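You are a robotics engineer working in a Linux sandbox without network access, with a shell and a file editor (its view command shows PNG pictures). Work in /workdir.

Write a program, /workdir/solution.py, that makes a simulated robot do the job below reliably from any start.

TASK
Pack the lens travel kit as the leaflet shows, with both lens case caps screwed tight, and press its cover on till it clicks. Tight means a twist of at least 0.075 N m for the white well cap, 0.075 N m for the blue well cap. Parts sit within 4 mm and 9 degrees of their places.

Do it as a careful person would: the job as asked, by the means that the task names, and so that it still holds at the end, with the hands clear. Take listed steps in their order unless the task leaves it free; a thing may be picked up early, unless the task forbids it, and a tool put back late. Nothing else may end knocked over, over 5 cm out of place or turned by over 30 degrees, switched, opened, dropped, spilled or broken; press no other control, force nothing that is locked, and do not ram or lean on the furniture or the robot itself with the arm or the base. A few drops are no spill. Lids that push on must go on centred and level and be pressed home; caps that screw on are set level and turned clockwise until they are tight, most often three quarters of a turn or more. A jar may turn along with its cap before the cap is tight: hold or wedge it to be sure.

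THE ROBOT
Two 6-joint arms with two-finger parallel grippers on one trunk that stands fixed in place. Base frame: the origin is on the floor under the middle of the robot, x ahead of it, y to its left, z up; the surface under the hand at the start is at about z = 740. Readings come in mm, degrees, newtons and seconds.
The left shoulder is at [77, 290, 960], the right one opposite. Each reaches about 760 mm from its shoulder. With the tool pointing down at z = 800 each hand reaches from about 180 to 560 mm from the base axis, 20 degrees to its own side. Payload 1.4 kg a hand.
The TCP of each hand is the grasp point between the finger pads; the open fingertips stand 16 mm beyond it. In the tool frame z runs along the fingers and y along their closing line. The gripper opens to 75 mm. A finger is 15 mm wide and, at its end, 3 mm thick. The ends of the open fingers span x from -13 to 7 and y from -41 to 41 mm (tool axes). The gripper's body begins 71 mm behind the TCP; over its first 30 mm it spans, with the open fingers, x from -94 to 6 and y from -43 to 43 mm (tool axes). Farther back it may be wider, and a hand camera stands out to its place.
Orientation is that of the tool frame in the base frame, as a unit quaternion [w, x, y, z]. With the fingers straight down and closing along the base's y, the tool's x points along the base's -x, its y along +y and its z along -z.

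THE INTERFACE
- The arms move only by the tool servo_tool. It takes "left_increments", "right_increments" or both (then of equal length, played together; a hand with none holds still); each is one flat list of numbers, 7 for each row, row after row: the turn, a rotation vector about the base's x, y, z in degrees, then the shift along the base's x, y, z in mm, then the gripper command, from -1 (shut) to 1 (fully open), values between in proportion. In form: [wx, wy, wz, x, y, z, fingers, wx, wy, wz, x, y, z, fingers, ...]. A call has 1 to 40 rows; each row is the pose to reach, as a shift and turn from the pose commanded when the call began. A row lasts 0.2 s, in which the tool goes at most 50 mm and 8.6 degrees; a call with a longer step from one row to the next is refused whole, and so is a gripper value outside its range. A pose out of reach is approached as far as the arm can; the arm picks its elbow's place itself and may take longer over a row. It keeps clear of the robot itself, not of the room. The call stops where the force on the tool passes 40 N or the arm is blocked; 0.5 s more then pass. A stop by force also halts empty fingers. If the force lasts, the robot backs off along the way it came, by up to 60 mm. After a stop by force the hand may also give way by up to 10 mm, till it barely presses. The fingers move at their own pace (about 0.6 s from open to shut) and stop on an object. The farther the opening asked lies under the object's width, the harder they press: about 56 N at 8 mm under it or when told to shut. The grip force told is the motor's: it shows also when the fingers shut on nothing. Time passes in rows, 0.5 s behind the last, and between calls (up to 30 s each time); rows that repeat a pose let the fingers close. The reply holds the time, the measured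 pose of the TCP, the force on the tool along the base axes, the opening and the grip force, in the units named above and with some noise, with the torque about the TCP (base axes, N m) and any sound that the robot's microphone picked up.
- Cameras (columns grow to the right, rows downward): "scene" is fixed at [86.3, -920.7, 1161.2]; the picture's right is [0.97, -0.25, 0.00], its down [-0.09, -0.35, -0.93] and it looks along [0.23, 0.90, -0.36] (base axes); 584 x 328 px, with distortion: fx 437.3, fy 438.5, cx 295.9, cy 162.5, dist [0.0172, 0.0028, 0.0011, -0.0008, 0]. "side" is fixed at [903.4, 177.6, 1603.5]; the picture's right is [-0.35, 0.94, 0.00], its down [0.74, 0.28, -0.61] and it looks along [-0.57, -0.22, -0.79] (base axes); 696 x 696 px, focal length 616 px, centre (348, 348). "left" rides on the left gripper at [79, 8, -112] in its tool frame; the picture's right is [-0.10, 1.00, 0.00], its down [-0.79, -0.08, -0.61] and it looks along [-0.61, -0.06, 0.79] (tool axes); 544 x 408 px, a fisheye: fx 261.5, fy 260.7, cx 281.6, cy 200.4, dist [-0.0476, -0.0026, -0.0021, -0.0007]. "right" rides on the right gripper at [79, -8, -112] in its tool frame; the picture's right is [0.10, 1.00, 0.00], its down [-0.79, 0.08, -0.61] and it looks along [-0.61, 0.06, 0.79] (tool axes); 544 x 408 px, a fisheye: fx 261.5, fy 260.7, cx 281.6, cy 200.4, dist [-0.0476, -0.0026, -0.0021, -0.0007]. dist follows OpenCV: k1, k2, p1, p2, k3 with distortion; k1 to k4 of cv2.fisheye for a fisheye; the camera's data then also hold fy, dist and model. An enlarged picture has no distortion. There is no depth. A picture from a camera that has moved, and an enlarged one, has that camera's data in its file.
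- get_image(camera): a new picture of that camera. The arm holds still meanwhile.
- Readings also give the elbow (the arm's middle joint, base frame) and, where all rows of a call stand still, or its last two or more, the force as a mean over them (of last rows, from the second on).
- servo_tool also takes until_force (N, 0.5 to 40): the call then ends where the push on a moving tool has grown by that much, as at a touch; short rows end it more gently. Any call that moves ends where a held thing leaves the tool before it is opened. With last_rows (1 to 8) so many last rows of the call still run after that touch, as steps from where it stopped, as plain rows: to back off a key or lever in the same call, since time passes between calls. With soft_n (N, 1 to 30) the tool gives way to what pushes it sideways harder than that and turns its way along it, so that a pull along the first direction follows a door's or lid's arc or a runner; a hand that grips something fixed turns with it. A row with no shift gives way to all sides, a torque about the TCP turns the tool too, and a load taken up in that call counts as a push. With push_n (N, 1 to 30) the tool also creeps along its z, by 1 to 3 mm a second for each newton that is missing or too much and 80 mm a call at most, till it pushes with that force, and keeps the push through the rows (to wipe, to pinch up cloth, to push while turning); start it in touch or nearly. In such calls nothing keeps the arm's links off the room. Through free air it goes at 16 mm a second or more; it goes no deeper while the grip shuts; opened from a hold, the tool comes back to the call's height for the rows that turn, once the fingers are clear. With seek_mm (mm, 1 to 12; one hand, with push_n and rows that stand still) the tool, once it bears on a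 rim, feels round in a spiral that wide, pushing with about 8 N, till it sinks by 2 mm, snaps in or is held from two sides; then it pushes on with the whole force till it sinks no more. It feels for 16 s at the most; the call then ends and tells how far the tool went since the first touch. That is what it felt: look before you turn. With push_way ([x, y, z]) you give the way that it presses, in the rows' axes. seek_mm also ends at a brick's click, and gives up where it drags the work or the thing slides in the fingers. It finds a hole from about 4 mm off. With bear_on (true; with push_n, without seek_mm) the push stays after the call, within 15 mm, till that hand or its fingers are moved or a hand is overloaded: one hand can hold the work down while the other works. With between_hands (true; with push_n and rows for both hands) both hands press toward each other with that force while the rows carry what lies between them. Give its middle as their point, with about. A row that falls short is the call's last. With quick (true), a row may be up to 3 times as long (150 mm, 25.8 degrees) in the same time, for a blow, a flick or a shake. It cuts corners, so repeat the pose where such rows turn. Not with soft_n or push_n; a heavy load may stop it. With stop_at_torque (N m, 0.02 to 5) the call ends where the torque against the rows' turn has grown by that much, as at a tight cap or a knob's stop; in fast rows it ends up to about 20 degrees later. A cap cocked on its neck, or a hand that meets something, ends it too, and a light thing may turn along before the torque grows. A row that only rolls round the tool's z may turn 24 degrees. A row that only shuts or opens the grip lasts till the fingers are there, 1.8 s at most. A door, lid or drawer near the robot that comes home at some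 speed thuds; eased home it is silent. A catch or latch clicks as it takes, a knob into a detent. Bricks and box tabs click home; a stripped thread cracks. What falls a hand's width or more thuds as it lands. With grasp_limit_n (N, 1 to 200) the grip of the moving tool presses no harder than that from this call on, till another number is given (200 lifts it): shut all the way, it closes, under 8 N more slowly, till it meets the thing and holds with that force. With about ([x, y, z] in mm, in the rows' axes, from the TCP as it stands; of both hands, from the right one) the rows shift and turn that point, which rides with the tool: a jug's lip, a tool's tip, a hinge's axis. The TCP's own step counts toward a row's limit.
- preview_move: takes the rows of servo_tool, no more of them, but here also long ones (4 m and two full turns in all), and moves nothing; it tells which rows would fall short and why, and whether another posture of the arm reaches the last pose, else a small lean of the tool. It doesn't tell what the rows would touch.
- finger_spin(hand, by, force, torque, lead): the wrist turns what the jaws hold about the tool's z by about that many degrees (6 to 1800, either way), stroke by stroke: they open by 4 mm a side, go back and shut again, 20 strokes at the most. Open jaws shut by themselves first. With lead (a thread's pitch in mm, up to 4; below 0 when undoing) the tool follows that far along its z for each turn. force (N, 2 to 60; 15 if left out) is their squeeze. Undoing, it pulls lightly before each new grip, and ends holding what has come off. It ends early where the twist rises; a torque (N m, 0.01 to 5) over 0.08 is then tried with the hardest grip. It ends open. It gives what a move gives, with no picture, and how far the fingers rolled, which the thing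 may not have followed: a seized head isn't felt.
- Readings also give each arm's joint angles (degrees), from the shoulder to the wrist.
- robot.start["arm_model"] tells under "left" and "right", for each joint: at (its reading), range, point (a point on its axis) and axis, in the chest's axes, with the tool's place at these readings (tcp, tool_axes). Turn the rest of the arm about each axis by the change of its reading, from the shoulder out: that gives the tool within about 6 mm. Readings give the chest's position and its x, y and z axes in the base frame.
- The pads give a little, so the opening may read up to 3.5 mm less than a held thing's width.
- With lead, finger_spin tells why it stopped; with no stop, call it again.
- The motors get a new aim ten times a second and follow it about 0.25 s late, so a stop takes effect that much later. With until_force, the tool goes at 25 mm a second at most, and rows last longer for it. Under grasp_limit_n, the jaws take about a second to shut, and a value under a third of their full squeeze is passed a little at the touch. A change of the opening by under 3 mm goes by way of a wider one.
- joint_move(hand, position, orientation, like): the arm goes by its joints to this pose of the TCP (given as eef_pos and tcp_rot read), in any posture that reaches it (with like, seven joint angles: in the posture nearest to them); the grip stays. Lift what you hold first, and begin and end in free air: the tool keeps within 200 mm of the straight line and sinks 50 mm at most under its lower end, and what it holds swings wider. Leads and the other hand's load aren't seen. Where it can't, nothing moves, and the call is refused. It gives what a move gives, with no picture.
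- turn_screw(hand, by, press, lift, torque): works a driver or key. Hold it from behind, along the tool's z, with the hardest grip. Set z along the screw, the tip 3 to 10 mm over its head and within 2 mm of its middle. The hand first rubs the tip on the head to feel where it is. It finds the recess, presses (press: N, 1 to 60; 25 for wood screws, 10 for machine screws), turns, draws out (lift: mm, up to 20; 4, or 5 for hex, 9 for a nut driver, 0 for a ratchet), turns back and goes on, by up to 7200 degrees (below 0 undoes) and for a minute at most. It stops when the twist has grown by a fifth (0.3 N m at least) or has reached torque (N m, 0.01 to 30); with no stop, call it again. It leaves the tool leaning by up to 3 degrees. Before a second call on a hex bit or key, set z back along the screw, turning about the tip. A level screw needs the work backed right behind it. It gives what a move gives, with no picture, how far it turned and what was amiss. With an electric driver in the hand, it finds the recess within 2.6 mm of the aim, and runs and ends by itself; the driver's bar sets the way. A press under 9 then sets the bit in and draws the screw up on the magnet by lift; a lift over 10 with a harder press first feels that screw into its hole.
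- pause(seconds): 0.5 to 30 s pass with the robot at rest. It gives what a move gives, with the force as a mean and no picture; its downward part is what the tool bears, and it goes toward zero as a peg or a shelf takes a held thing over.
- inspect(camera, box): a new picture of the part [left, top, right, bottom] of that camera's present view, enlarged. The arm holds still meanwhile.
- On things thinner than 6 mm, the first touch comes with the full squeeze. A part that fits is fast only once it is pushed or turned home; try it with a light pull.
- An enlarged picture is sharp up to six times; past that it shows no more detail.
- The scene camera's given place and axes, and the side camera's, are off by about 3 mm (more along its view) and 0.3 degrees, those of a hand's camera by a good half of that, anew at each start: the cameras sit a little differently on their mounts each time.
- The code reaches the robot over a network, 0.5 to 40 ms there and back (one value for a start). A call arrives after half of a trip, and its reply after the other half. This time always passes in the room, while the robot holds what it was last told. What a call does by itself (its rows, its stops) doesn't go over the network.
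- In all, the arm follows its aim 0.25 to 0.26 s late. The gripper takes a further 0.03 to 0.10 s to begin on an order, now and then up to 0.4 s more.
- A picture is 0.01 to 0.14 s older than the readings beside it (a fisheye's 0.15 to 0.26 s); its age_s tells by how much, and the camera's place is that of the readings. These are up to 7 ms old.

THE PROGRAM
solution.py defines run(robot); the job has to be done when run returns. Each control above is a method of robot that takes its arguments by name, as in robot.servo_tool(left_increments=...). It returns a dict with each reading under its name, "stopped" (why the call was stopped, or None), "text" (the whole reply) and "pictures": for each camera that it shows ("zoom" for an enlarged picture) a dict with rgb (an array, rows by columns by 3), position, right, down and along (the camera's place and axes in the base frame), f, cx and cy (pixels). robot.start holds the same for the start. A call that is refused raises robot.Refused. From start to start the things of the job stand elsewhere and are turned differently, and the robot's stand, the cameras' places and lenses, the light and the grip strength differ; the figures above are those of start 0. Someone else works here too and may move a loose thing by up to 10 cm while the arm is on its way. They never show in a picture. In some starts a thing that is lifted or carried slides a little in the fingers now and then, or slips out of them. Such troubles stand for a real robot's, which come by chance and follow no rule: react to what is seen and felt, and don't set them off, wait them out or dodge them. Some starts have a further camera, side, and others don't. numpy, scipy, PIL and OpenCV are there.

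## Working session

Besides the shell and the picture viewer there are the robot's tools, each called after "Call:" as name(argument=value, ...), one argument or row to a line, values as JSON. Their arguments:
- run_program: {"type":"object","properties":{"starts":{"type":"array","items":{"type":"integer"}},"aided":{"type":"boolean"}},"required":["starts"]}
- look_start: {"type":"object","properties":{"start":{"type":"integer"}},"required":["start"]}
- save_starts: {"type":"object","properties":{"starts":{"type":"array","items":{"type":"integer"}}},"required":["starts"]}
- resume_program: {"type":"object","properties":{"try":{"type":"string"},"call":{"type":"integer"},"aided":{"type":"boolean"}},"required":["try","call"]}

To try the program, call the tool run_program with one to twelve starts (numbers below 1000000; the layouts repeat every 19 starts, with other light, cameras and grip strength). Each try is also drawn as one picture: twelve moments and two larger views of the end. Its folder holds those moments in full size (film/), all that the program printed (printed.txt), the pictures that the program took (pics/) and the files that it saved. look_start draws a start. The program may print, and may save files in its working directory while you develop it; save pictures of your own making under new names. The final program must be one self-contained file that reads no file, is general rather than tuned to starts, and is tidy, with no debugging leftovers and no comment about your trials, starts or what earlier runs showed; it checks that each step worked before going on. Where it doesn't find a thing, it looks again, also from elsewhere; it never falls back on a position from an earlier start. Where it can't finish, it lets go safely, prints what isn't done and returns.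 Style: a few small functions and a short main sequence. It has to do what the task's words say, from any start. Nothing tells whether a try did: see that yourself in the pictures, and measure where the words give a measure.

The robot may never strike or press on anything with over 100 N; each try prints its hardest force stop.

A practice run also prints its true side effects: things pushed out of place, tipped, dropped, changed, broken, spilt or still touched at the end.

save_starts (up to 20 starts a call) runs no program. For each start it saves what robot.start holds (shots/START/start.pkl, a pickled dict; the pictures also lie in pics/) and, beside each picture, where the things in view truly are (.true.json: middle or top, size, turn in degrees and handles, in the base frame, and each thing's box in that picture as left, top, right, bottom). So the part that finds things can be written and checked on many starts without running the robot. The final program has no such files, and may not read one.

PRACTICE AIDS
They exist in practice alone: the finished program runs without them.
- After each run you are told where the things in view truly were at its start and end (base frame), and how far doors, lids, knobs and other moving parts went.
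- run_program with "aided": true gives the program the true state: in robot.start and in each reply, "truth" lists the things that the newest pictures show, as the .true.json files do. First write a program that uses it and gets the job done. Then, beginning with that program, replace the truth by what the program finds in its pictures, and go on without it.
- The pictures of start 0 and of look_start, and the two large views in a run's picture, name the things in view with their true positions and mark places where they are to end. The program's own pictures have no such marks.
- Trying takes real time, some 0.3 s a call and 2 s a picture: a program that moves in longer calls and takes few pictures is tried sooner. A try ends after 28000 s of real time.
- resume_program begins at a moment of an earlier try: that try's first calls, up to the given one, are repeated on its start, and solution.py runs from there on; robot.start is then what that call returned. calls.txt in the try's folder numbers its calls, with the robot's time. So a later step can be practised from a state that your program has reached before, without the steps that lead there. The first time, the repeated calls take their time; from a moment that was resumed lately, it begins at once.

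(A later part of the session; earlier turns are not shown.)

Call:
run_program(
  starts=[247,248,249,250,251,252,253,254,255,256,257,258],
)

```text
start 247: the program ran to its end; ended at 1128 s after 772 calls; force stops 0; side effects: none; picture: runs/046_start247/film.png
truly, at the start (base frame, mm): travel kit base middle [443.0, -10.0, 752.0], turned 178.0 degrees; blue lens blister middle [361.0, 384.0, 769.0], turned -93.0 degrees; purple lens blister middle [359.0, 340.0, 769.0], turned -93.0 degrees; purple lens blister middle [357.0, 296.0, 769.0], turned -93.0 degrees; blue lens blister middle [353.0, 208.0, 769.0], turned -93.0 degrees; purple lens blister middle [309.0, 386.0, 769.0], turned -93.0 degrees; blue lens blister middle [307.0, 342.0, 769.0], turned -93.0 degrees; blue lens blister middle [303.0, 255.0, 769.0], turned -93.0 degrees; purple lens blister middle [301.0, 211.0, 769.0], turned -93.0 degrees; sealed solution bottle middle [553.0, -191.0, 779.0], turned 4.0 degrees; sealed saline bottle middle [286.0, -194.0, 779.0], turned -115.0 degrees; sealed cleaner bottle middle [465.0, -451.0, 775.0], turned 105.0 degrees; sealed drops bottle middle [536.0, -300.0, 774.0], turned -173.0 degrees; tweezers tube middle [465.0, -283.0, 779.0], turned -90.0 degrees; lens wand middle [465.0, -348.0, 774.0], turned -90.0 degrees; pocket mirror middle [465.0, -203.0, 778.0], turned -90.0 degrees
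truly, at the end (base frame, mm): travel kit base middle [443.0, -6.0, 752.0], turned 178.0 degrees; blue lens blister middle [522.0, 7.0, 770.0], turned 178.0 degrees; purple lens blister middle [473.0, 9.0, 770.0], turned 178.0 degrees; purple lens blister middle [472.0, -11.0, 770.0], turned 178.0 degrees; blue lens blister middle [522.0, 47.0, 770.0], turned 178.0 degrees; purple lens blister middle [473.0, 28.0, 770.0], turned 178.0 degrees; blue lens blister middle [521.0, -13.0, 770.0], turned 178.0 degrees; blue lens blister middle [522.0, 27.0, 770.0], turned 178.0 degrees; purple lens blister middle [474.0, 48.0, 770.0], turned 178.0 degrees; sealed solution bottle middle [519.0, -57.0, 781.0], turned 17.0 degrees; sealed saline bottle middle [474.0, -56.0, 781.0], turned 139.0 degrees; sealed cleaner bottle middle [429.0, -55.0, 781.0], turned 148.0 degrees; sealed drops bottle middle [389.0, -53.0, 776.0], turned -85.0 degrees; tweezers tube middle [355.0, -57.0, 779.0], turned -61.0 degrees; lens wand middle [356.0, -20.0, 774.0], turned -17.0 degrees; pocket mirror middle [401.0, -22.0, 778.0], turned 179.0 degrees
The kit is packed and its cover has clicked on.

start 248: the program ran to its end; ended at 1145 s after 777 calls; force stops 0; side effects: none; picture: runs/046_start248/film.png
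truly, at the start (base frame, mm): travel kit base middle [412.0, -75.0, 752.0], turned -99.0 degrees; blue lens blister middle [295.0, 289.0, 769.0], turned -86.0 degrees; purple lens blister middle [298.0, 245.0, 769.0], turned -86.0 degrees; purple lens blister middle [301.0, 201.0, 769.0], turned -86.0 degrees; blue lens blister middle [308.0, 113.0, 769.0], turned -86.0 degrees; purple lens blister middle [243.0, 285.0, 769.0], turned -86.0 degrees; blue lens blister middle [246.0, 241.0, 769.0], turned -86.0 degrees; blue lens blister middle [253.0, 153.0, 769.0], turned -86.0 degrees; purple lens blister middle [256.0, 109.0, 769.0], turned -86.0 degrees; sealed solution bottle middle [659.0, -378.0, 775.0], turned 111.0 degrees; sealed saline bottle middle [281.0, -200.0, 775.0], turned -108.0 degrees; sealed cleaner bottle middle [444.0, -224.0, 775.0], turned -88.0 degrees; sealed drops bottle middle [502.0, -461.0, 774.0], turned -81.0 degrees; tweezers tube middle [415.0, -383.0, 779.0], turned -90.0 degrees; lens wand middle [415.0, -448.0, 774.0], turned -90.0 degrees; pocket mirror middle [415.0, -303.0, 778.0], turned -90.0 degrees
truly, at the end (base frame, mm): travel kit base middle [406.0, -73.0, 752.0], turned -97.0 degrees; blue lens blister middle [421.0, 4.0, 770.0], turned -97.0 degrees; purple lens blister middle [374.0, -38.0, 770.0], turned -97.0 degrees; purple lens blister middle [414.0, -43.0, 770.0], turned -97.0 degrees; blue lens blister middle [401.0, 6.0, 770.0], turned -97.0 degrees; purple lens blister middle [354.0, -36.0, 770.0], turned -97.0 degrees; blue lens blister middle [361.0, 12.0, 770.0], turned -98.0 degrees; blue lens blister middle [381.0, 9.0, 770.0], turned -98.0 degrees; purple lens blister middle [395.0, -41.0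, 770.0], turned -97.0 degrees; sealed solution bottle middle [465.0, -1.0, 781.0], turned 178.0 degrees; sealed saline bottle middle [458.0, -46.0, 781.0], turned 169.0 degrees; sealed cleaner bottle middle [452.0, -91.0, 781.0], turned -81.0 degrees; sealed drops bottle middle [447.0, -131.0, 776.0], turned -73.0 degrees; tweezers tube middle [447.0, -165.0, 779.0], turned -68.0 degrees; lens wand middle [411.0, -160.0, 774.0], turned 157.0 degrees; pocket mirror middle [417.0, -116.0, 778.0], turned -97.0 degrees
The kit is packed and its cover has clicked on.

start 249: the program ran to its end; ended at 1139 s after 797 calls; force stops 0; side effects: none; picture: runs/046_start249/film.png
truly, at the start (base frame, mm): travel kit base middle [496.0, -59.0, 752.0], turned -81.0 degrees; blue lens blister middle [412.0, 346.0, 769.0], turned -93.0 degrees; purple lens blister middle [409.0, 303.0, 769.0], turned -93.0 degrees; purple lens blister middle [407.0, 259.0, 769.0], turned -93.0 degrees; blue lens blister middle [402.0, 171.0, 769.0], turned -93.0 degrees; purple lens blister middle [360.0, 349.0, 769.0], turned -93.0 degrees; blue lens blister middle [357.0, 305.0, 769.0], turned -93.0 degrees; blue lens blister middle [352.0, 218.0, 769.0], turned -93.0 degrees; purple lens blister middle [350.0, 174.0, 769.0], turned -93.0 degrees; sealed solution bottle middle [685.0, -292.0, 775.0], turned 96.0 degrees; sealed saline bottle middle [485.0, -544.0, 775.0], turned -62.0 degrees; sealed cleaner bottle middle [744.0, -383.0, 775.0], turned -134.0 degrees; sealed drops bottle middle [472.0, -262.0, 774.0], turned 147.0 degrees; tweezers tube middle [515.0, -333.0, 779.0], turned -90.0 degrees; lens wand middle [515.0, -398.0, 774.0], turned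 -90.0 degrees; pocket mirror middle [515.0, -253.0, 778.0], turned -90.0 degrees
truly, at the end (base frame, mm): travel kit base middle [484.0, -59.0, 752.0], turned -79.0 degrees; blue lens blister middle [434.0, 11.0, 770.0], turned -79.0 degrees; purple lens blister middle [443.0, -36.0, 770.0], turned -79.0 degrees; purple lens blister middle [482.0, -28.0, 770.0], turned -79.0 degrees; blue lens blister middle [414.0, 8.0, 770.0], turned -79.0 degrees; purple lens blister middle [423.0, -40.0, 770.0], turned -79.0 degrees; blue lens blister middle [454.0, 15.0, 770.0], turned -79.0 degrees; blue lens blister middle [473.0, 19.0, 770.0], turned -79.0 degrees; purple lens blister middle [462.0, -32.0, 770.0], turned -79.0 degrees; sealed solution bottle middle [517.0, 28.0, 781.0], turned 153.0 degrees; sealed saline bottle middle [525.0, -17.0, 781.0], turned -5.0 degrees; sealed cleaner bottle middle [534.0, -61.0, 781.0], turned -108.0 degrees; sealed drops bottle middle [541.0, -100.0, 776.0], turned 98.0 degrees; tweezers tube middle [552.0, -133.0, 779.0], turned -93.0 degrees; lens wand middle [516.0, -140.0, 774.0], turned 115.0 degrees; pocket mirror middle [507.0, -97.0, 778.0], turned -79.0 degrees
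The kit is packed and its cover has clicked on.

start 250: the program ran to its end; ended at 1094 s after 771 calls; force stops 0; side effects: none; picture: runs/046_start250/film.png
truly, at the start (base frame, mm): travel kit base middle [404.0, -36.0, 752.0], turned -93.0 degrees; blue lens blister middle [362.0, 315.0, 769.0], turned -90.0 degrees; purple lens blister middle [361.0, 271.0, 769.0], turned -90.0 degrees; purple lens blister middle [361.0, 227.0, 769.0], turned -90.0 degrees; blue lens blister middle [361.0, 139.0, 769.0], turned -90.0 degrees; purple lens blister middle [310.0, 315.0, 769.0], turned -90.0 degrees; blue lens blister middle [309.0, 271.0, 769.0], turned -90.0 degrees; blue lens blister middle [309.0, 183.0, 769.0], turned -90.0 degrees; purple lens blister middle [309.0, 139.0, 769.0], turned -90.0 degrees; sealed solution bottle middle [320.0, -487.0, 775.0], turned -58.0 degrees; sealed saline bottle middle [240.0, -156.0, 775.0], turned 7.0 degrees; sealed cleaner bottle middle [480.0, -459.0, 775.0], turned -87.0 degrees; sealed drops bottle middle [548.0, -15.0, 770.0], turned 19.0 degrees; tweezers tube middle [465.0, -333.0, 779.0], turned -90.0 degrees; lens wand middle [465.0, -398.0, 774.0], turned -90.0 degrees; pocket mirror middle [465.0, -253.0, 778.0], turned -90.0 degrees
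truly, at the end (base frame, mm): travel kit base middle [395.0, -35.0, 752.0], turned -93.0 degrees; blue lens blister middle [403.0, 43.0, 770.0], turned -93.0 degrees; purple lens blister middle [400.0, -5.0, 770.0], turned -93.0 degrees; purple lens blister middle [340.0, -2.0, 770.0], turned -93.0 degrees; blue lens blister middle [383.0, 43.0, 770.0], turned -93.0 degrees; purple lens blister middle [360.0, -4.0, 770.0], turned -93.0 degrees; blue lens blister middle [363.0, 44.0, 770.0], turned -93.0 degrees; blue lens blister middle [343.0, 46.0, 770.0], turned -93.0 degrees; purple lens blister middle [380.0, -4.0, 770.0], turned -93.0 degrees; sealed solution bottle middle [446.0, 41.0, 781.0], turned -61.0 degrees; sealed saline bottle middle [444.0, -5.0, 781.0], turned -100.0 degrees; sealed cleaner bottle middle [442.0, -50.0, 781.0], turned -30.0 degrees; sealed drops bottle middle [439.0, -89.0, 776.0], turned 76.0 degrees; tweezers tube middle [442.0, -124.0, 779.0], turned -62.0 degrees; lens wand middle [407.0, -122.0, 774.0], turned 133.0 degrees; pocket mirror middle [408.0, -77.0, 778.0], turned -92.0 degrees
The kit is packed and its cover has clicked on.

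start 251: the program ran to its end; ended at 1202 s after 818 calls; force stops 0; side effects: none; picture: runs/046_start251/film.png
truly, at the start (base frame, mm): travel kit base middle [428.0, 110.0, 752.0], turned 23.0 degrees; blue lens blister middle [395.0, 452.0, 769.0], turned -87.0 degrees; purple lens blister middle [397.0, 408.0, 769.0], turned -87.0 degrees; purple lens blister middle [400.0, 364.0, 769.0], turned -87.0 degrees; blue lens blister middle [404.0, 276.0, 769.0], turned -87.0 degrees; purple lens blister middle [343.0, 449.0, 769.0], turned -87.0 degrees; blue lens blister middle [345.0, 405.0, 769.0], turned -87.0 degrees; blue lens blister middle [350.0, 318.0, 769.0], turned -87.0 degrees; purple lens blister middle [352.0, 274.0, 769.0], turned -87.0 degrees; sealed solution bottle middle [404.0, -55.0, 775.0], turned 56.0 degrees; sealed saline bottle middle [605.0, -175.0, 779.0], turned -105.0 degrees; sealed cleaner bottle middle [391.0, -304.0, 779.0], turned -38.0 degrees; sealed drops bottle middle [517.0, -360.0, 770.0], turned 97.0 degrees; tweezers tube middle [515.0, -233.0, 779.0], turned -90.0 degrees; lens wand middle [515.0, -298.0, 774.0], turned -90.0 degrees; pocket mirror middle [515.0, -153.0, 778.0], turned -90.0 degrees
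truly, at the end (base frame, mm): travel kit base middle [426.0, 104.0, 752.0], turned 25.0 degrees; blue lens blister middle [378.0, 19.0, 770.0], turned 25.0 degrees; purple lens blister middle [421.0, 40.0, 770.0], turned 25.0 degrees; purple lens blister middle [414.0, 59.0, 770.0], turned 25.0 degrees; blue lens blister middle [361.0, 56.0, 770.0], turned 25.0 degrees; purple lens blister middle [396.0, 95.0, 770.0], turned 25.0 degrees; blue lens blister middle [370.0, 38.0, 770.0], turned 25.0 degrees; blue lens blister middle [353.0, 75.0, 770.0], turned 25.0 degrees; purple lens blister middle [405.0, 77.0, 770.0], turned 25.0 degrees; sealed solution bottle middle [335.0, 115.0, 781.0], turned 35.0 degrees; sealed saline bottle middle [376.0, 134.0, 781.0], turned -35.0 degrees; sealed cleaner bottle middle [417.0, 153.0, 781.0], turned -74.0 degrees; sealed drops bottle middle [453.0, 170.0, 776.0], turned 91.0 degrees; tweezers tube middle [482.0, 188.0, 779.0], turned -96.0 degrees; lens wand middle [497.0, 155.0, 774.0], turned -5.0 degrees; pocket mirror middle [457.0, 136.0, 778.0], turned 26.0 degrees
The kit is packed and its cover has clicked on.

start 252: the program ran to its end; ended at 1137 s after 781 calls; force stops 0; side effects: none; picture: runs/046_start252/film.png
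truly, at the start (base frame, mm): travel kit base middle [353.0, -58.0, 752.0], turned 6.0 degrees; blue lens blister middle [307.0, 300.0, 769.0], turned -93.0 degrees; purple lens blister middle [305.0, 256.0, 769.0], turned -93.0 degrees; purple lens blister middle [302.0, 212.0, 769.0], turned -93.0 degrees; blue lens blister middle [298.0, 124.0, 769.0], turned -93.0 degrees; purple lens blister middle [255.0, 303.0, 769.0], turned -93.0 degrees; blue lens blister middle [253.0, 259.0, 769.0], turned -93.0 degrees; blue lens blister middle [248.0, 171.0, 769.0], turned -93.0 degrees; purple lens blister middle [246.0, 127.0, 769.0], turned -93.0 degrees; sealed solution bottle middle [232.0, -303.0, 779.0], turned -49.0 degrees; sealed saline bottle middle [252.0, -192.0, 775.0], turned 86.0 degrees; sealed cleaner bottle middle [643.0, -499.0, 775.0], turned 108.0 degrees; sealed drops bottle middle [584.0, -398.0, 770.0], turned 73.0 degrees; tweezers tube middle [415.0, -383.0, 779.0], turned -90.0 degrees; lens wand middle [415.0, -448.0, 774.0], turned -90.0 degrees; pocket mirror middle [415.0, -303.0, 778.0], turned -90.0 degrees
truly, at the end (base frame, mm): travel kit base middle [352.0, -54.0, 752.0], turned 4.0 degrees; blue lens blister middle [279.0, -115.0, 770.0], turned 5.0 degrees; purple lens blister middle [323.0, -72.0, 770.0], turned 5.0 degrees; purple lens blister middle [324.0, -92.0, 770.0], turned 4.0 degrees; blue lens blister middle [274.0, -56.0, 770.0], turned 4.0 degrees; purple lens blister middle [326.0, -112.0, 770.0], turned 5.0 degrees; blue lens blister middle [276.0, -76.0, 770.0], turned 4.0 degrees; blue lens blister middle [277.0, -96.0, 770.0], turned 4.0 degrees; purple lens blister middle [322.0, -52.0, 770.0], turned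 5.0 degrees; sealed solution bottle middle [270.0, -12.0, 781.0], turned -90.0 degrees; sealed saline bottle middle [315.0, -9.0, 781.0], turned 30.0 degrees; sealed cleaner bottle middle [360.0, -4.0, 781.0], turned -127.0 degrees; sealed drops bottle middle [400.0, -2.0, 776.0], turned -178.0 degrees; tweezers tube middle [433.0, 4.0, 779.0], turned -26.0 degrees; lens wand middle [436.0, -32.0, 774.0], turned -26.0 degrees; pocket mirror middle [393.0, -35.0, 778.0], turned 4.0 degrees
The kit is packed and its cover has clicked on.

start 253: the program ran to its end; ended at 1522 s after 1021 calls; force stops 0; side effects: none; picture: runs/046_start253/film.png
truly, at the start (base frame, mm): travel kit base middle [365.0, 96.0, 752.0], turned 167.0 degrees; blue lens blister middle [363.0, 435.0, 769.0], turned -90.0 degrees; purple lens blister middle [363.0, 391.0, 769.0], turned -90.0 degrees; purple lens blister middle [363.0, 347.0, 769.0], turned -90.0 degrees; blue lens blister middle [363.0, 259.0, 769.0], turned -90.0 degrees; purple lens blister middle [311.0, 435.0, 769.0], turned -90.0 degrees; blue lens blister middle [311.0, 391.0, 769.0], turned -90.0 degrees; blue lens blister middle [311.0, 303.0, 769.0], turned -90.0 degrees; purple lens blister middle [311.0, 259.0, 769.0], turned -90.0 degrees; sealed solution bottle middle [432.0, -304.0, 779.0], turned 89.0 degrees; sealed saline bottle middle [540.0, -181.0, 779.0], turned -131.0 degrees; sealed cleaner bottle middle [586.0, -393.0, 775.0], turned -17.0 degrees; sealed drops bottle middle [322.0, -355.0, 770.0], turned 57.0 degrees; tweezers tube middle [465.0, -233.0, 779.0], turned -90.0 degrees; lens wand middle [465.0, -298.0, 774.0], turned -90.0 degrees; pocket mirror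 middle [465.0, -153.0, 778.0], turned -90.0 degrees
truly, at the end (base frame, mm): travel kit base middle [366.0, 96.0, 752.0], turned 168.0 degrees; blue lens blister middle [446.0, 96.0, 770.0], turned 168.0 degrees; purple lens blister middle [407.0, 145.0, 770.0], turned 168.0 degrees; purple lens blister middle [403.0, 125.0, 770.0], turned 168.0 degrees; blue lens blister middle [450.0, 115.0, 770.0], turned 167.0 degrees; purple lens blister middle [395.0, 86.0, 770.0], turned 168.0 degrees; blue lens blister middle [442.0, 76.0, 770.0], turned 168.0 degrees; blue lens blister middle [454.0, 135.0, 770.0], turned 168.0 degrees; purple lens blister middle [399.0, 106.0, 770.0], turned 168.0 degrees; sealed solution bottle middle [433.0, 33.0, 781.0], turned 120.0 degrees; sealed saline bottle middle [388.0, 43.0, 781.0], turned 96.0 degrees; sealed cleaner bottle middle [344.0, 51.0, 781.0], turned 90.0 degrees; sealed drops bottle middle [305.0, 59.0, 776.0], turned -121.0 degrees; tweezers tube middle [272.0, 63.0, 779.0], turned 136.0 degrees; lens wand middle [279.0, 98.0, 774.0], turned 62.0 degrees; pocket mirror middle [322.0, 89.0, 778.0], turned 168.0 degrees
Trouble with the white cap: it did not get tight.
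Trouble with the cover: the left arm was stopped: stopped in row 10 (left hand): the held thing left the tool; the commanded pose is now the measured one.
The kit is packed and its cover has clicked on.

start 254: the program ran to its end; ended at 1169 s after 793 calls; force stops 0; side effects: none; picture: runs/046_start254/film.png
truly, at the start (base frame, mm): travel kit base middle [414.0, 143.0, 752.0], turned -107.0 degrees; blue lens blister middle [343.0, 502.0, 769.0], turned -89.0 degrees; purple lens blister middle [344.0, 458.0, 769.0], turned -89.0 degrees; purple lens blister middle [344.0, 414.0, 769.0], turned -89.0 degrees; blue lens blister middle [346.0, 326.0, 769.0], turned -89.0 degrees; purple lens blister middle [291.0, 501.0, 769.0], turned -89.0 degrees; blue lens blister middle [292.0, 457.0, 769.0], turned -89.0 degrees; blue lens blister middle [293.0, 369.0, 769.0], turned -89.0 degrees; purple lens blister middle [294.0, 325.0, 769.0], turned -89.0 degrees; sealed solution bottle middle [413.0, -321.0, 775.0], turned 141.0 degrees; sealed saline bottle middle [270.0, 39.0, 775.0], turned 85.0 degrees; sealed cleaner bottle middle [352.0, -17.0, 775.0], turned 174.0 degrees; sealed drops bottle middle [281.0, -264.0, 774.0], turned -46.0 degrees; tweezers tube middle [465.0, -183.0, 779.0], turned -90.0 degrees; lens wand middle [465.0, -248.0, 774.0], turned -90.0 degrees; pocket mirror middle [465.0, -103.0, 778.0], turned -90.0 degrees
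truly, at the end (base frame, mm): travel kit base middle [403.0, 144.0, 752.0], turned -106.0 degrees; blue lens blister middle [429.0, 218.0, 770.0], turned -106.0 degrees; purple lens blister middle [415.0, 172.0, 770.0], turned -106.0 degrees; purple lens blister middle [396.0, 178.0, 770.0], turned -107.0 degrees; blue lens blister middle [390.0, 229.0, 770.0], turned -106.0 degrees; purple lens blister middle [377.0, 184.0, 770.0], turned -106.0 degrees; blue lens blister middle [371.0, 235.0, 770.0], turned -106.0 degrees; blue lens blister middle [410.0, 224.0, 770.0], turned -106.0 degrees; purple lens blister middle [357.0, 189.0, 770.0], turned -106.0 degrees; sealed solution bottle middle [471.0, 207.0, 781.0], turned -100.0 degrees; sealed saline bottle middle [457.0, 163.0, 781.0], turned -67.0 degrees; sealed cleaner bottle middle [445.0, 120.0, 781.0], turned 38.0 degrees; sealed drops bottle middle [435.0, 82.0, 776.0], turned -77.0 degrees; tweezers tube middle [429.0, 47.0, 779.0], turned -76.0 degrees; lens wand middle [395.0, 58.0, 774.0], turned -92.0 degrees; pocket mirror middle [407.0, 100.0, 778.0], turned -106.0 degrees
The kit is packed and its cover has clicked on.

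start 255: the program ran to its end; ended at 1287 s after 827 calls; force stops 0; side effects: none; picture: runs/046_start255/film.png
truly, at the start (base frame, mm): travel kit base middle [353.0, -40.0, 752.0], turned 62.0 degrees; blue lens blister middle [300.0, 355.0, 769.0], turned -91.0 degrees; purple lens blister middle [300.0, 311.0, 769.0], turned -91.0 degrees; purple lens blister middle [299.0, 267.0, 769.0], turned -91.0 degrees; blue lens blister middle [299.0, 179.0, 769.0], turned -91.0 degrees; purple lens blister middle [248.0, 355.0, 769.0], turned -91.0 degrees; blue lens blister middle [248.0, 311.0, 769.0], turned -91.0 degrees; blue lens blister middle [247.0, 223.0, 769.0], turned -91.0 degrees; purple lens blister middle [247.0, 179.0, 769.0], turned -91.0 degrees; sealed solution bottle middle [606.0, -443.0, 775.0], turned -70.0 degrees; sealed saline bottle middle [189.0, -393.0, 775.0], turned -149.0 degrees; sealed cleaner bottle middle [639.0, -291.0, 775.0], turned 151.0 degrees; sealed drops bottle middle [503.0, -118.0, 770.0], turned 154.0 degrees; tweezers tube middle [415.0, -333.0, 779.0], turned -90.0 degrees; lens wand middle [415.0, -398.0, 774.0], turned -90.0 degrees; pocket mirror middle [415.0, -253.0, 778.0], turned -90.0 degrees
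truly, at the end (base frame, mm): travel kit base middle [346.0, -33.0, 752.0], turned 60.0 degrees; blue lens blister middle [304.0, -99.0, 770.0], turned 60.0 degrees; purple lens blister middle [344.0, -67.0, 770.0], turned 60.0 degrees; purple lens blister middle [362.0, -78.0, 770.0], turned 60.0 degrees; blue lens blister middle [355.0, -130.0, 770.0], turned 60.0 degrees; purple lens blister middle [327.0, -57.0, 770.0], turned 60.0 degrees; blue lens blister middle [338.0, -119.0, 770.0], turned 60.0 degrees; blue lens blister middle [321.0, -109.0, 770.0], turned 59.0 degrees; purple lens blister middle [379.0, -88.0, 770.0], turned 60.0 degrees; sealed solution bottle middle [265.0, -77.0, 781.0], turned 80.0 degrees; sealed saline bottle middle [288.0, -38.0, 781.0], turned -179.0 degrees; sealed cleaner bottle middle [310.0, 1.0, 781.0], turned -73.0 degrees; sealed drops bottle middle [330.0, 35.0, 776.0], turned -56.0 degrees; tweezers tube middle [345.0, 67.0, 779.0], turned 149.0 degrees; lens wand middle [375.0, 49.0, 774.0], turned 15.0 degrees; pocket mirror middle [353.0, 11.0, 778.0], turned 60.0 degrees
Trouble with the cover: lost sight of the cover.
The kit is packed and its cover has clicked on.

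start 256: the program ran to its end; ended at 1320 s after 861 calls; force stops 0; side effects: none; picture: runs/046_start256/film.png
truly, at the start (base frame, mm): travel kit base middle [474.0, -55.0, 752.0], turned -168.0 degrees; blue lens blister middle [400.0, 304.0, 769.0], turned -92.0 degrees; purple lens blister middle [398.0, 260.0, 769.0], turned -92.0 degrees; purple lens blister middle [397.0, 216.0, 769.0], turned -92.0 degrees; blue lens blister middle [394.0, 128.0, 769.0], turned -92.0 degrees; purple lens blister middle [348.0, 306.0, 769.0], turned -92.0 degrees; blue lens blister middle [346.0, 262.0, 769.0], turned -92.0 degrees; blue lens blister middle [343.0, 174.0, 769.0], turned -92.0 degrees; purple lens blister middle [342.0, 130.0, 769.0], turned -92.0 degrees; sealed solution bottle middle [594.0, -522.0, 775.0], turned 53.0 degrees; sealed saline bottle middle [312.0, -20.0, 775.0], turned 87.0 degrees; sealed cleaner bottle middle [738.0, -477.0, 775.0], turned 109.0 degrees; sealed drops bottle middle [488.0, -203.0, 770.0], turned 101.0 degrees; tweezers tube middle [515.0, -383.0, 779.0], turned -90.0 degrees; lens wand middle [515.0, -448.0, 774.0], turned -90.0 degrees; pocket mirror middle [515.0, -303.0, 778.0], turned -90.0 degrees
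truly, at the end (base frame, mm): travel kit base middle [472.0, -51.0, 752.0], turned -168.0 degrees; blue lens blister middle [546.0, -20.0, 770.0], turned -168.0 degrees; purple lens blister middle [495.0, -10.0, 770.0], turned -168.0 degrees; purple lens blister middle [491.0, 9.0, 770.0], turned -168.0 degrees; blue lens blister middle [550.0, -39.0, 770.0], turned -168.0 degrees; purple lens blister middle [499.0, -30.0, 770.0], turned -168.0 degrees; blue lens blister middle [541.0, 0.0, 770.0], turned -168.0 degrees; blue lens blister middle [537.0, 20.0, 770.0], turned -168.0 degrees; purple lens blister middle [502.0, -50.0, 770.0], turned -168.0 degrees; sealed solution bottle middle [559.0, -82.0, 781.0], turned 95.0 degrees; sealed saline bottle middle [514.0, -92.0, 781.0], turned -22.0 degrees; sealed cleaner bottle middle [470.0, -101.0, 781.0], turned -164.0 degrees; sealed drops bottle middle [431.0, -110.0, 776.0], turned 98.0 degrees; tweezers tube middle [399.0, -120.0, 779.0], turned -33.0 degrees; lens wand middle [391.0, -85.0, 774.0], turned 178.0 degrees; pocket mirror middle [435.0, -76.0, 778.0], turned -168.0 degrees
The kit is packed and its cover has clicked on.

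start 257: the program ran to its end; ended at 1295 s after 861 calls; force stops 0; side effects: none; picture: runs/046_start257/film.png
truly, at the start (base frame, mm): travel kit base middle [540.0, 28.0, 752.0], turned -97.0 degrees; blue lens blister middle [459.0, 388.0, 769.0], turned -91.0 degrees; purple lens blister middle [458.0, 344.0, 769.0], turned -91.0 degrees; purple lens blister middle [458.0, 300.0, 769.0], turned -91.0 degrees; blue lens blister middle [457.0, 212.0, 769.0], turned -91.0 degrees; purple lens blister middle [407.0, 389.0, 769.0], turned -91.0 degrees; blue lens blister middle [406.0, 345.0, 769.0], turned -91.0 degrees; blue lens blister middle [405.0, 257.0, 769.0], turned -91.0 degrees; purple lens blister middle [405.0, 213.0, 769.0], turned -91.0 degrees; sealed solution bottle middle [388.0, -327.0, 779.0], turned -70.0 degrees; sealed saline bottle middle [400.0, -460.0, 775.0], turned 124.0 degrees; sealed cleaner bottle middle [810.0, -287.0, 775.0], turned 73.0 degrees; sealed drops bottle middle [470.0, -353.0, 774.0], turned 83.0 degrees; tweezers tube middle [565.0, -283.0, 779.0], turned -90.0 degrees; lens wand middle [565.0, -348.0, 774.0], turned -90.0 degrees; pocket mirror middle [565.0, -203.0, 778.0], turned -90.0 degrees
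truly, at the end (base frame, mm): travel kit base middle [525.0, 29.0, 752.0], turned -97.0 degrees; blue lens blister middle [539.0, 106.0, 770.0], turned -97.0 degrees; purple lens blister middle [513.0, 61.0, 770.0], turned -97.0 degrees; purple lens blister middle [493.0, 63.0, 770.0], turned -97.0 degrees; blue lens blister middle [479.0, 113.0, 770.0], turned -97.0 degrees; purple lens blister middle [533.0, 58.0, 770.0], turned -97.0 degrees; blue lens blister middle [519.0, 108.0, 770.0], turned -97.0 degrees; blue lens blister middle [499.0, 111.0, 770.0], turned -97.0 degrees; purple lens blister middle [473.0, 65.0, 770.0], turned -97.0 degrees; sealed solution bottle middle [582.0, 101.0, 781.0], turned 44.0 degrees; sealed saline bottle middle [577.0, 57.0, 781.0], turned -107.0 degrees; sealed cleaner bottle middle [571.0, 12.0, 781.0], turned 164.0 degrees; sealed drops bottle middle [567.0, -28.0, 776.0], turned 31.0 degrees; tweezers tube middle [566.0, -62.0, 779.0], turned -65.0 degrees; lens wand middle [531.0, -58.0, 774.0], turned -67.0 degrees; pocket mirror middle [534.0, -14.0, 778.0], turned -97.0 degrees
The kit is packed and its cover has clicked on.

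start 258: the program ran to its end; ended at 1226 s after 783 calls; force stops 0; side effects: none; picture: runs/046_start258/film.png
truly, at the start (base frame, mm): travel kit base middle [388.0, 41.0, 752.0], turned 103.0 degrees; blue lens blister middle [307.0, 426.0, 769.0], turned -89.0 degrees; purple lens blister middle [308.0, 382.0, 769.0], turned -89.0 degrees; purple lens blister middle [309.0, 338.0, 769.0], turned -89.0 degrees; blue lens blister middle [311.0, 250.0, 769.0], turned -89.0 degrees; purple lens blister middle [255.0, 425.0, 769.0], turned -89.0 degrees; blue lens blister middle [256.0, 381.0, 769.0], turned -89.0 degrees; blue lens blister middle [258.0, 293.0, 769.0], turned -89.0 degrees; purple lens blister middle [259.0, 249.0, 769.0], turned -89.0 degrees; sealed solution bottle middle [623.0, -217.0, 775.0], turned -49.0 degrees; sealed saline bottle middle [464.0, -408.0, 775.0], turned -164.0 degrees; sealed cleaner bottle middle [329.0, -131.0, 779.0], turned 26.0 degrees; sealed drops bottle middle [313.0, -286.0, 774.0], turned 44.0 degrees; tweezers tube middle [415.0, -233.0, 779.0], turned -90.0 degrees; lens wand middle [415.0, -298.0, 774.0], turned -90.0 degrees; pocket mirror middle [415.0, -153.0, 778.0], turned -90.0 degrees
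truly, at the end (base frame, mm): travel kit base middle [378.0, 40.0, 752.0], turned 102.0 degrees; blue lens blister middle [410.0, -32.0, 770.0], turned 102.0 degrees; purple lens blister middle [400.0, 15.0, 770.0], turned 102.0 degrees; purple lens blister middle [420.0, 19.0, 770.0], turned 103.0 degrees; blue lens blister middle [430.0, -28.0, 770.0], turned 102.0 degrees; purple lens blister middle [380.0, 10.0, 770.0], turned 102.0 degrees; blue lens blister middle [391.0, -37.0, 770.0], turned 102.0 degrees; blue lens blister middle [450.0, -25.0, 770.0], turned 102.0 degrees; purple lens blister middle [439.0, 23.0, 770.0], turned 102.0 degrees; sealed solution bottle middle [347.0, -47.0, 781.0], turned 54.0 degrees; sealed saline bottle middle [337.0, -3.0, 781.0], turned 133.0 degrees; sealed cleaner bottle middle [328.0, 41.0, 781.0], turned 39.0 degrees; sealed drops bottle middle [320.0, 80.0, 776.0], turned -123.0 degrees; tweezers tube middle [309.0, 113.0, 779.0], turned 147.0 degrees; lens wand middle [344.0, 120.0, 774.0], turned -2.0 degrees; pocket mirror middle [353.0, 78.0, 778.0], turned 102.0 degrees
The kit is packed and its cover has clicked on.
```

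```bash
cd /workdir; cmp solution.py bak/solution_046.py && echo same; ls -d */046* 046* 2>/dev/null; ls
```

```text
same
runs/046_start247
runs/046_start248
runs/046_start249
runs/046_start250
runs/046_start251
runs/046_start252
runs/046_start253
runs/046_start254
runs/046_start255
runs/046_start256
runs/046_start257
runs/046_start258
__pycache__
a1.py
a2.py
a3.py
a4.py
a5.py
bak
build.sh
cm.py
cq.py
cv.py
dev.py
dv.py
e1.py
e10.py
e11.py
e12.py
e13.py
e14.py
e15.py
e16.py
e17.py
e18.py
e19.py
e2.py
e3.py
e4.py
e5.py
e6.py
e7.py
e8.py
e9.py
ed.py
end.py
exp_common.py
gi.py
grab.py
hl.py
hs.py
kv.py
lg.py
lib0.py
lst.py
mont.py
off.py
pics
pics.py
pk.py
pr.sh
pv.py
q.py
rec.py
res.py
rp.py
runs
sb.py
shots
smoke.py
solution.py
src
ss.sh
st.py
start0
su.py
sv.py
sv2.py
sync.py
t1.py
t10.py
t11.py
t12.py
t13.py
t14.py
t15.py
t16.py
t2.py
t3.py
t4.py
t5.py
t6.py
t7.py
t8.py
t9.py
tmp
tw.py
vis0.py
```

```bash
cd /workdir/runs/046_start253; ls; cat printed.txt; ls pics | wc -l; ls pics | grep png | tr '\n' ' '; wc -l calls.txt; head -5 calls.txt; cat /workdir/mont.py
```

```text
calls.txt
film
film.png
pics
printed.txt
solution.py
Trouble with the white cap: it did not get tight.
Trouble with the cover: the left arm was stopped: stopped in row 10 (left hand): the held thing left the tool; the commanded pose is now the measured one.
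The kit is packed and its cover has clicked on.
630
000_left.png 000_right.png 000_scene.png 000_side.png 006_zoom.png 010_zoom.png 011_zoom.png 015_zoom.png 016_zoom.png 020_zoom.png 021_zoom.png 024_zoom.png 025_zoom.png 032_zoom.png 033_zoom.png 036_zoom.png 037_zoom.png 041_zoom.png 042_zoom.png 045_zoom.png 046_zoom.png 051_zoom.png 055_zoom.png 058_zoom.png 062_zoom.png 065_zoom.png 072_zoom.png 075_zoom.png 079_zoom.png 082_zoom.png 086_zoom.png 090_zoom.png 093_zoom.png 099_zoom.png 1009_zoom.png 1012_zoom.png 1015_zoom.png 1018_zoom.png 1021_zoom.png 1027_zoom.png 1030_zoom.png 1033_zoom.png 1036_zoom.png 1039_zoom.png 103_zoom.png 1042_zoom.png 1045_zoom.png 1050_zoom.png 1053_zoom.png 1059_zoom.png 1063_zoom.png 1064_zoom.png 1065_zoom.png 1066_zoom.png 1074_zoom.png 1075_zoom.png 1076_zoom.png 1077_zoom.png 110_zoom.png 114_zoom.png 115_zoom.png 116_zoom.png 117_zoom.png 125_zoom.png 126_zoom.png 127_zoom.png 128_zoom.png 134_zoom.png 138_zoom.png 145_zoom.png 149_zoom.png 150_zoom.png 151_zoom.png 152_zoom.png 160_zoom.png 166_zoom.png 174_zoom.png 177_zoom.png 185_zoom.png 188_zoom.png 198_zoom.png 201_zoom.png 211_zoom.png 214_zoom.png 222_zoom.png 225_zoom.png 235_zoom.png 238_zoom.png 248_zoom.png 251_zoom.png 262_zoom.png 265_zoom.png 276_zoom.png 279_zoom.png 293_zoom.png 297_zoom.png 309_zoom.png 312_zoom.png 321_zoom.png 324_zoom.png 333_zoom.png 336_zoom.png 345_zoom.png 348_zoom.png 358_zoom.png 361_zoom.png 368_zoom.png 371_zoom.png 381_zoom.png 384_zoom.png 395_zoom.png 396_zoom.png 397_zoom.png 398_zoom.png 403_zoom.png 406_zoom.png 410_zoom.png 413_zoom.png 420_zoom.png 424_zoom.png 425_zoom.png 426_zoom.png 427_zoom.png 435_zoom.png 440_zoom.png 452_zoom.png 455_zoom.png 465_zoom.png 468_zoom.png 479_zoom.png 480_zoom.png 481_zoom.png 482_zoom.png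 485_zoom.png 489_zoom.png 495_zoom.png 499_zoom.png 500_zoom.png 501_zoom.png 502_zoom.png 509_zoom.png 510_zoom.png 511_zoom.png 512_zoom.png 515_zoom.png 519_zoom.png 525_zoom.png 529_zoom.png 530_zoom.png 531_zoom.png 532_zoom.png 539_zoom.png 540_zoom.png 541_zoom.png 542_zoom.png 546_zoom.png 549_zoom.png 556_zoom.png 560_zoom.png 561_zoom.png 562_zoom.png 563_zoom.png 570_zoom.png 571_zoom.png 572_zoom.png 573_zoom.png 576_zoom.png 579_zoom.png 586_zoom.png 590_zoom.png 591_zoom.png 592_zoom.png 593_zoom.png 600_zoom.png 601_zoom.png 602_zoom.png 603_zoom.png 606_zoom.png 609_zoom.png 615_zoom.png 620_zoom.png 621_zoom.png 622_zoom.png 623_zoom.png 630_zoom.png 631_zoom.png 632_zoom.png 633_zoom.png 636_zoom.png 639_zoom.png 645_zoom.png 649_zoom.png 650_zoom.png 651_zoom.png 652_zoom.png 661_zoom.png 662_zoom.png 663_zoom.png 664_zoom.png 667_zoom.png 670_zoom.png 676_zoom.png 680_zoom.png 681_zoom.png 682_zoom.png 683_zoom.png 690_zoom.png 691_zoom.png 692_zoom.png 693_zoom.png 696_zoom.png 700_zoom.png 706_zoom.png 710_zoom.png 711_zoom.png 712_zoom.png 713_zoom.png 720_zoom.png 721_zoom.png 722_zoom.png 723_zoom.png 728_zoom.png 731_zoom.png 737_zoom.png 742_zoom.png 743_zoom.png 744_zoom.png 745_zoom.png 756_zoom.png 757_zoom.png 758_zoom.png 759_zoom.png 762_zoom.png 765_zoom.png 771_zoom.png 776_zoom.png 777_zoom.png 778_zoom.png 779_zoom.png 787_zoom.png 788_zoom.png 789_zoom.png 790_zoom.png 793_zoom.png 796_zoom.png 802_zoom.png 806_zoom.png 807_zoom.png 808_zoom.png 809_zoom.png 816_zoom.png 817_zoom.png 818_zoom.png 819_zoom.png 823_zoom.png 826_zoom.png 832_zoom.png 836_zoom.png 837_zoom.png 838_zoom.png 839_zoom.png 848_zoom.png 849_zoom.png 850_zoom.png 851_zoom.png 863_zoom.png 864_zoom.png 865_zoom.png 866_zoom.png 871_zoom.png 874_zoom.png 880_zoom.png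 884_zoom.png 885_zoom.png 886_zoom.png 887_zoom.png 894_zoom.png 895_zoom.png 896_zoom.png 897_zoom.png 901_zoom.png 904_zoom.png 912_zoom.png 916_zoom.png 917_zoom.png 918_zoom.png 919_zoom.png 927_zoom.png 928_zoom.png 929_zoom.png 930_zoom.png 933_zoom.png 936_zoom.png 943_zoom.png 947_zoom.png 948_zoom.png 949_zoom.png 950_zoom.png 957_zoom.png 958_zoom.png 959_zoom.png 960_zoom.png 963_zoom.png 966_zoom.png 973_zoom.png 977_zoom.png 978_zoom.png 979_zoom.png 980_zoom.png 987_zoom.png 988_zoom.png 989_zoom.png 990_zoom.png 996_zoom.png 999_zoom.png 1021 calls.txt
1 3.5 s servo_tool
2 4.5 s pause
3 8.3 s servo_tool
4 9.3 s pause
5 9.4 s inspect
import sys,cv2,numpy as np
def mont(files,out,cols=3,size=None,label=True):
    ims=[cv2.imread(f) if isinstance(f,str) else f for f in files]
    if size: ims=[cv2.resize(i,None,fx=size/i.shape[1],fy=size/i.shape[1],interpolation=cv2.INTER_AREA) for i in ims]
    h=max(i.shape[0] for i in ims);w=max(i.shape[1] for i in ims)
    rows=(len(ims)+cols-1)//cols
    M=np.zeros((rows*h,cols*w,3),np.uint8)
    for k,i in enumerate(ims):
        y,x=k//cols*h,k%cols*w
        M[y:y+i.shape[0],x:x+i.shape[1]]=i
        if label and isinstance(files[k],str): cv2.putText(M,files[k].split('/')[-1][:-4],(x+3,y+14),0,0.5,(0,255,255),1)
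    cv2.imwrite(out,M)
if __name__=='__main__':
    mont(sys.argv[4:],sys.argv[1],int(sys.argv[2]),int(sys.argv[3]) or None)
```

```bash
cd /workdir; grep -n "did not get tight" -B70 -A30 solution.py | sed -n 1,220p
```

```text
1210-                return
1211-
1212-    def insert(self):
1213-        """Measures the part just over its seat, feels for the mouth in a widening spiral and pushes the part home.
1214-
1215-        Tells whether it went in.
1216-        """
1217-        hand = self.hand
1218-        depth = -self.part.seat[2, 3] if self.part.seat[2, 3] < 0 else 9
1219-        hand.move(self.over_seat(depth + 60) @ inv(self.held))
1220-        for choice, repeat in itertools.product(range(20 if self.part.racked else 12), (False, True)):
1221-            hand.move(*(self.over_seat(depth + z) @ inv(self.held) for z in (25, 8)), step=12)
1222-            hand.rest()
1223-            if not repeat:
1224-                self.sight_held()
1225-                aside = apply(turn(z=137 * choice), [0.85 * math.sqrt(choice), 0, 0])
1226-            mouth = self.over_seat(depth)
1227-            self.peck(shift(*aside) @ mouth, choice)
1228-            if self.sunk_below(mouth) > np.clip(depth / 2, 4, 7):
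1229-                hand.play_out(hand.pushing(self.over_seat(-1) @ inv(self.held), [0, 0, -3]), step=4)
1230-                if self.sunk_below(self.seat) > -max(4.5, 0.4 * depth):
1231-                    return True
1232-            miss = aside + (mouth - hand.pose @ self.held)[:3, 3]
1233-            aside[:2] += np.clip(miss[:2] / 2, -2, 2)
1234-            hand.move(shift(z=5 + miss[2]) @ hand.pose, step=6)
1235-        return False
1236-
1237-    def let_go(self):
1238-        hand = self.hand
1239-        hand.send(hand.path([shift(z=-3) @ hand.reading], 10))
1240-        hand.grip(self.planner.opening(hand.gap + 1, hand.pose))
1241-        hand.move(shift(z=40) @ hand.pose, step=10)
1242-
1243-    def regrip(self):
1244-        """Grips the part anew in its seat, where a hand has the longest clockwise stroke ahead of it."""
1245-        bench, planner = self.bench, self.planner
1246-        self.let_go()
1247-        bench.follow_kit(self.hand, self.part.hulls(self.seat))
1248-        costs = planner.costs(self.seat, False)[:, :1]
1249-        strokes = np.cumprod([turned(costs, -angle) < 15 for angle in range(0, 195, 15)], axis=0).sum(0)
1250-        costs[bench.hands.index(self.hand)] -= 3
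1251-        self.hand, tool, _, width = planner.cheapest(costs - 2 * strokes + (np.array(TILTS)[:, None] / 18) ** 2)
1252-        height = 0 if self.hand is bench.working else CRUISE
1253-        bench.use(self.hand)
1254-        self.hand.opening, self.held = planner.opening(width, self.seat @ tool), inv(tool)
1255-        self.hand.fly(shift(z=30) @ self.seat @ tool, height)
1256-        bench.follow_kit(self.hand, self.part.hulls(self.seat))
1257-        self.hand.settle(self.seat @ tool)
1258-        self.close_on(width)
1259-
1260-    def twist(self):
1261-        """Presses the cap down and turns it clockwise; tells how far, and whether it met the set torque."""
1262-        hand, start = self.hand, self.hand.pose
1263-        arc = (self.seat @ turn(z=-angle) @ inv(self.seat) @ start for angle in np.arange(0, 200, 2.5))
1264-        arc = itertools.takewhile(lambda T: self.planner.cost(hand, shift(z=3) @ T, hand.gap, 0, 0) < 20, arc)
1265-        commands = [hand.pushing(T, [0, 0, -CAP_PRESS]) for T in arc]
1266-        hand.play_out(*commands[:1], step=8)
1267-        why = hand.send(commands, stop_at_torque=TIGHT)
1268-        return (20 - heading(hand.pose @ inv(start))) % 360 - 20, 'torque' in (why or '')
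1269-
1270-    def screw_tight(self):
1271-        """Turns the cap, stroke by stroke, till a fresh grip meets the set torque at once."""
1272-        for _ in range(10):
1273-            self.regrip()
1274-            angle, tight = self.twist()
1275-            self.turned += angle
1276-            if tight and angle < 15:
1277-                if self.turned < 200:
1278-                    raise Trouble('it jammed on its neck')
1279-                return
1280:        raise Trouble('it did not get tight')
1281-
1282-    def clicked(self):
1283-        """Whether the part was heard to snap on, and has not popped off since."""
1284-        heard = ' '.join(self.bench.sounds).split('pop')[-1]
1285-        return 'snap' in heard or 'click' in heard
1286-
1287-    def press_home(self):
1288-        """Presses on the cover, harder each time, till it has clicked."""
1289-        if self.hand.opening:
1290-            self.regrip()
1291-        hand, T = self.hand, self.hand.pose
1292-        for force in (12, 18, 25):
1293-            hand.send(hand.path([hand.pushing(T, [0, 0, -force])] * 2, 6))
1294-            if self.clicked():
1295-                return
1296-        raise Trouble('it did not click')
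1297-
1298-    def check_seated(self):
1299-        """Looks, if need be from several sides, whether the part sits in its place, and notes where it stands."""
1300-        part, hand = self.part, self.hand
1301-        part.showing = sunk(part.solids, -part.seat[2, 3])
1302-        starts = [(shift(), 3), (shift(), 9)] + [(shift(z=z), 3) for z in (-4, 4) if part.tall]
1303-        if part.solids is CASE:  # Its pocket is so shallow that it lies almost level if it rides on the rim.
1304-            starts += [(shift(x, y, 2), 6) for x, y in ((-9, 0), (9, 0), (0, -7), (0, 7))]
1305-        for place in self.bench.kit_stations(hand):
1306-            self.follow_kit(self.seat)
1307-            views, spread = self.pictures(self.seat), [2, 2, 0.5, 1, 1, 3]
1308-            fits = [fit(views, part.showing, self.seat @ aside, spread, reach) for aside, reach in starts]
1309-            seen = max(fits, key=lambda f: f.count - abs((f.pose - self.seat)[2, 3]))
1310-            off = change(self.seat, seen.pose)
```

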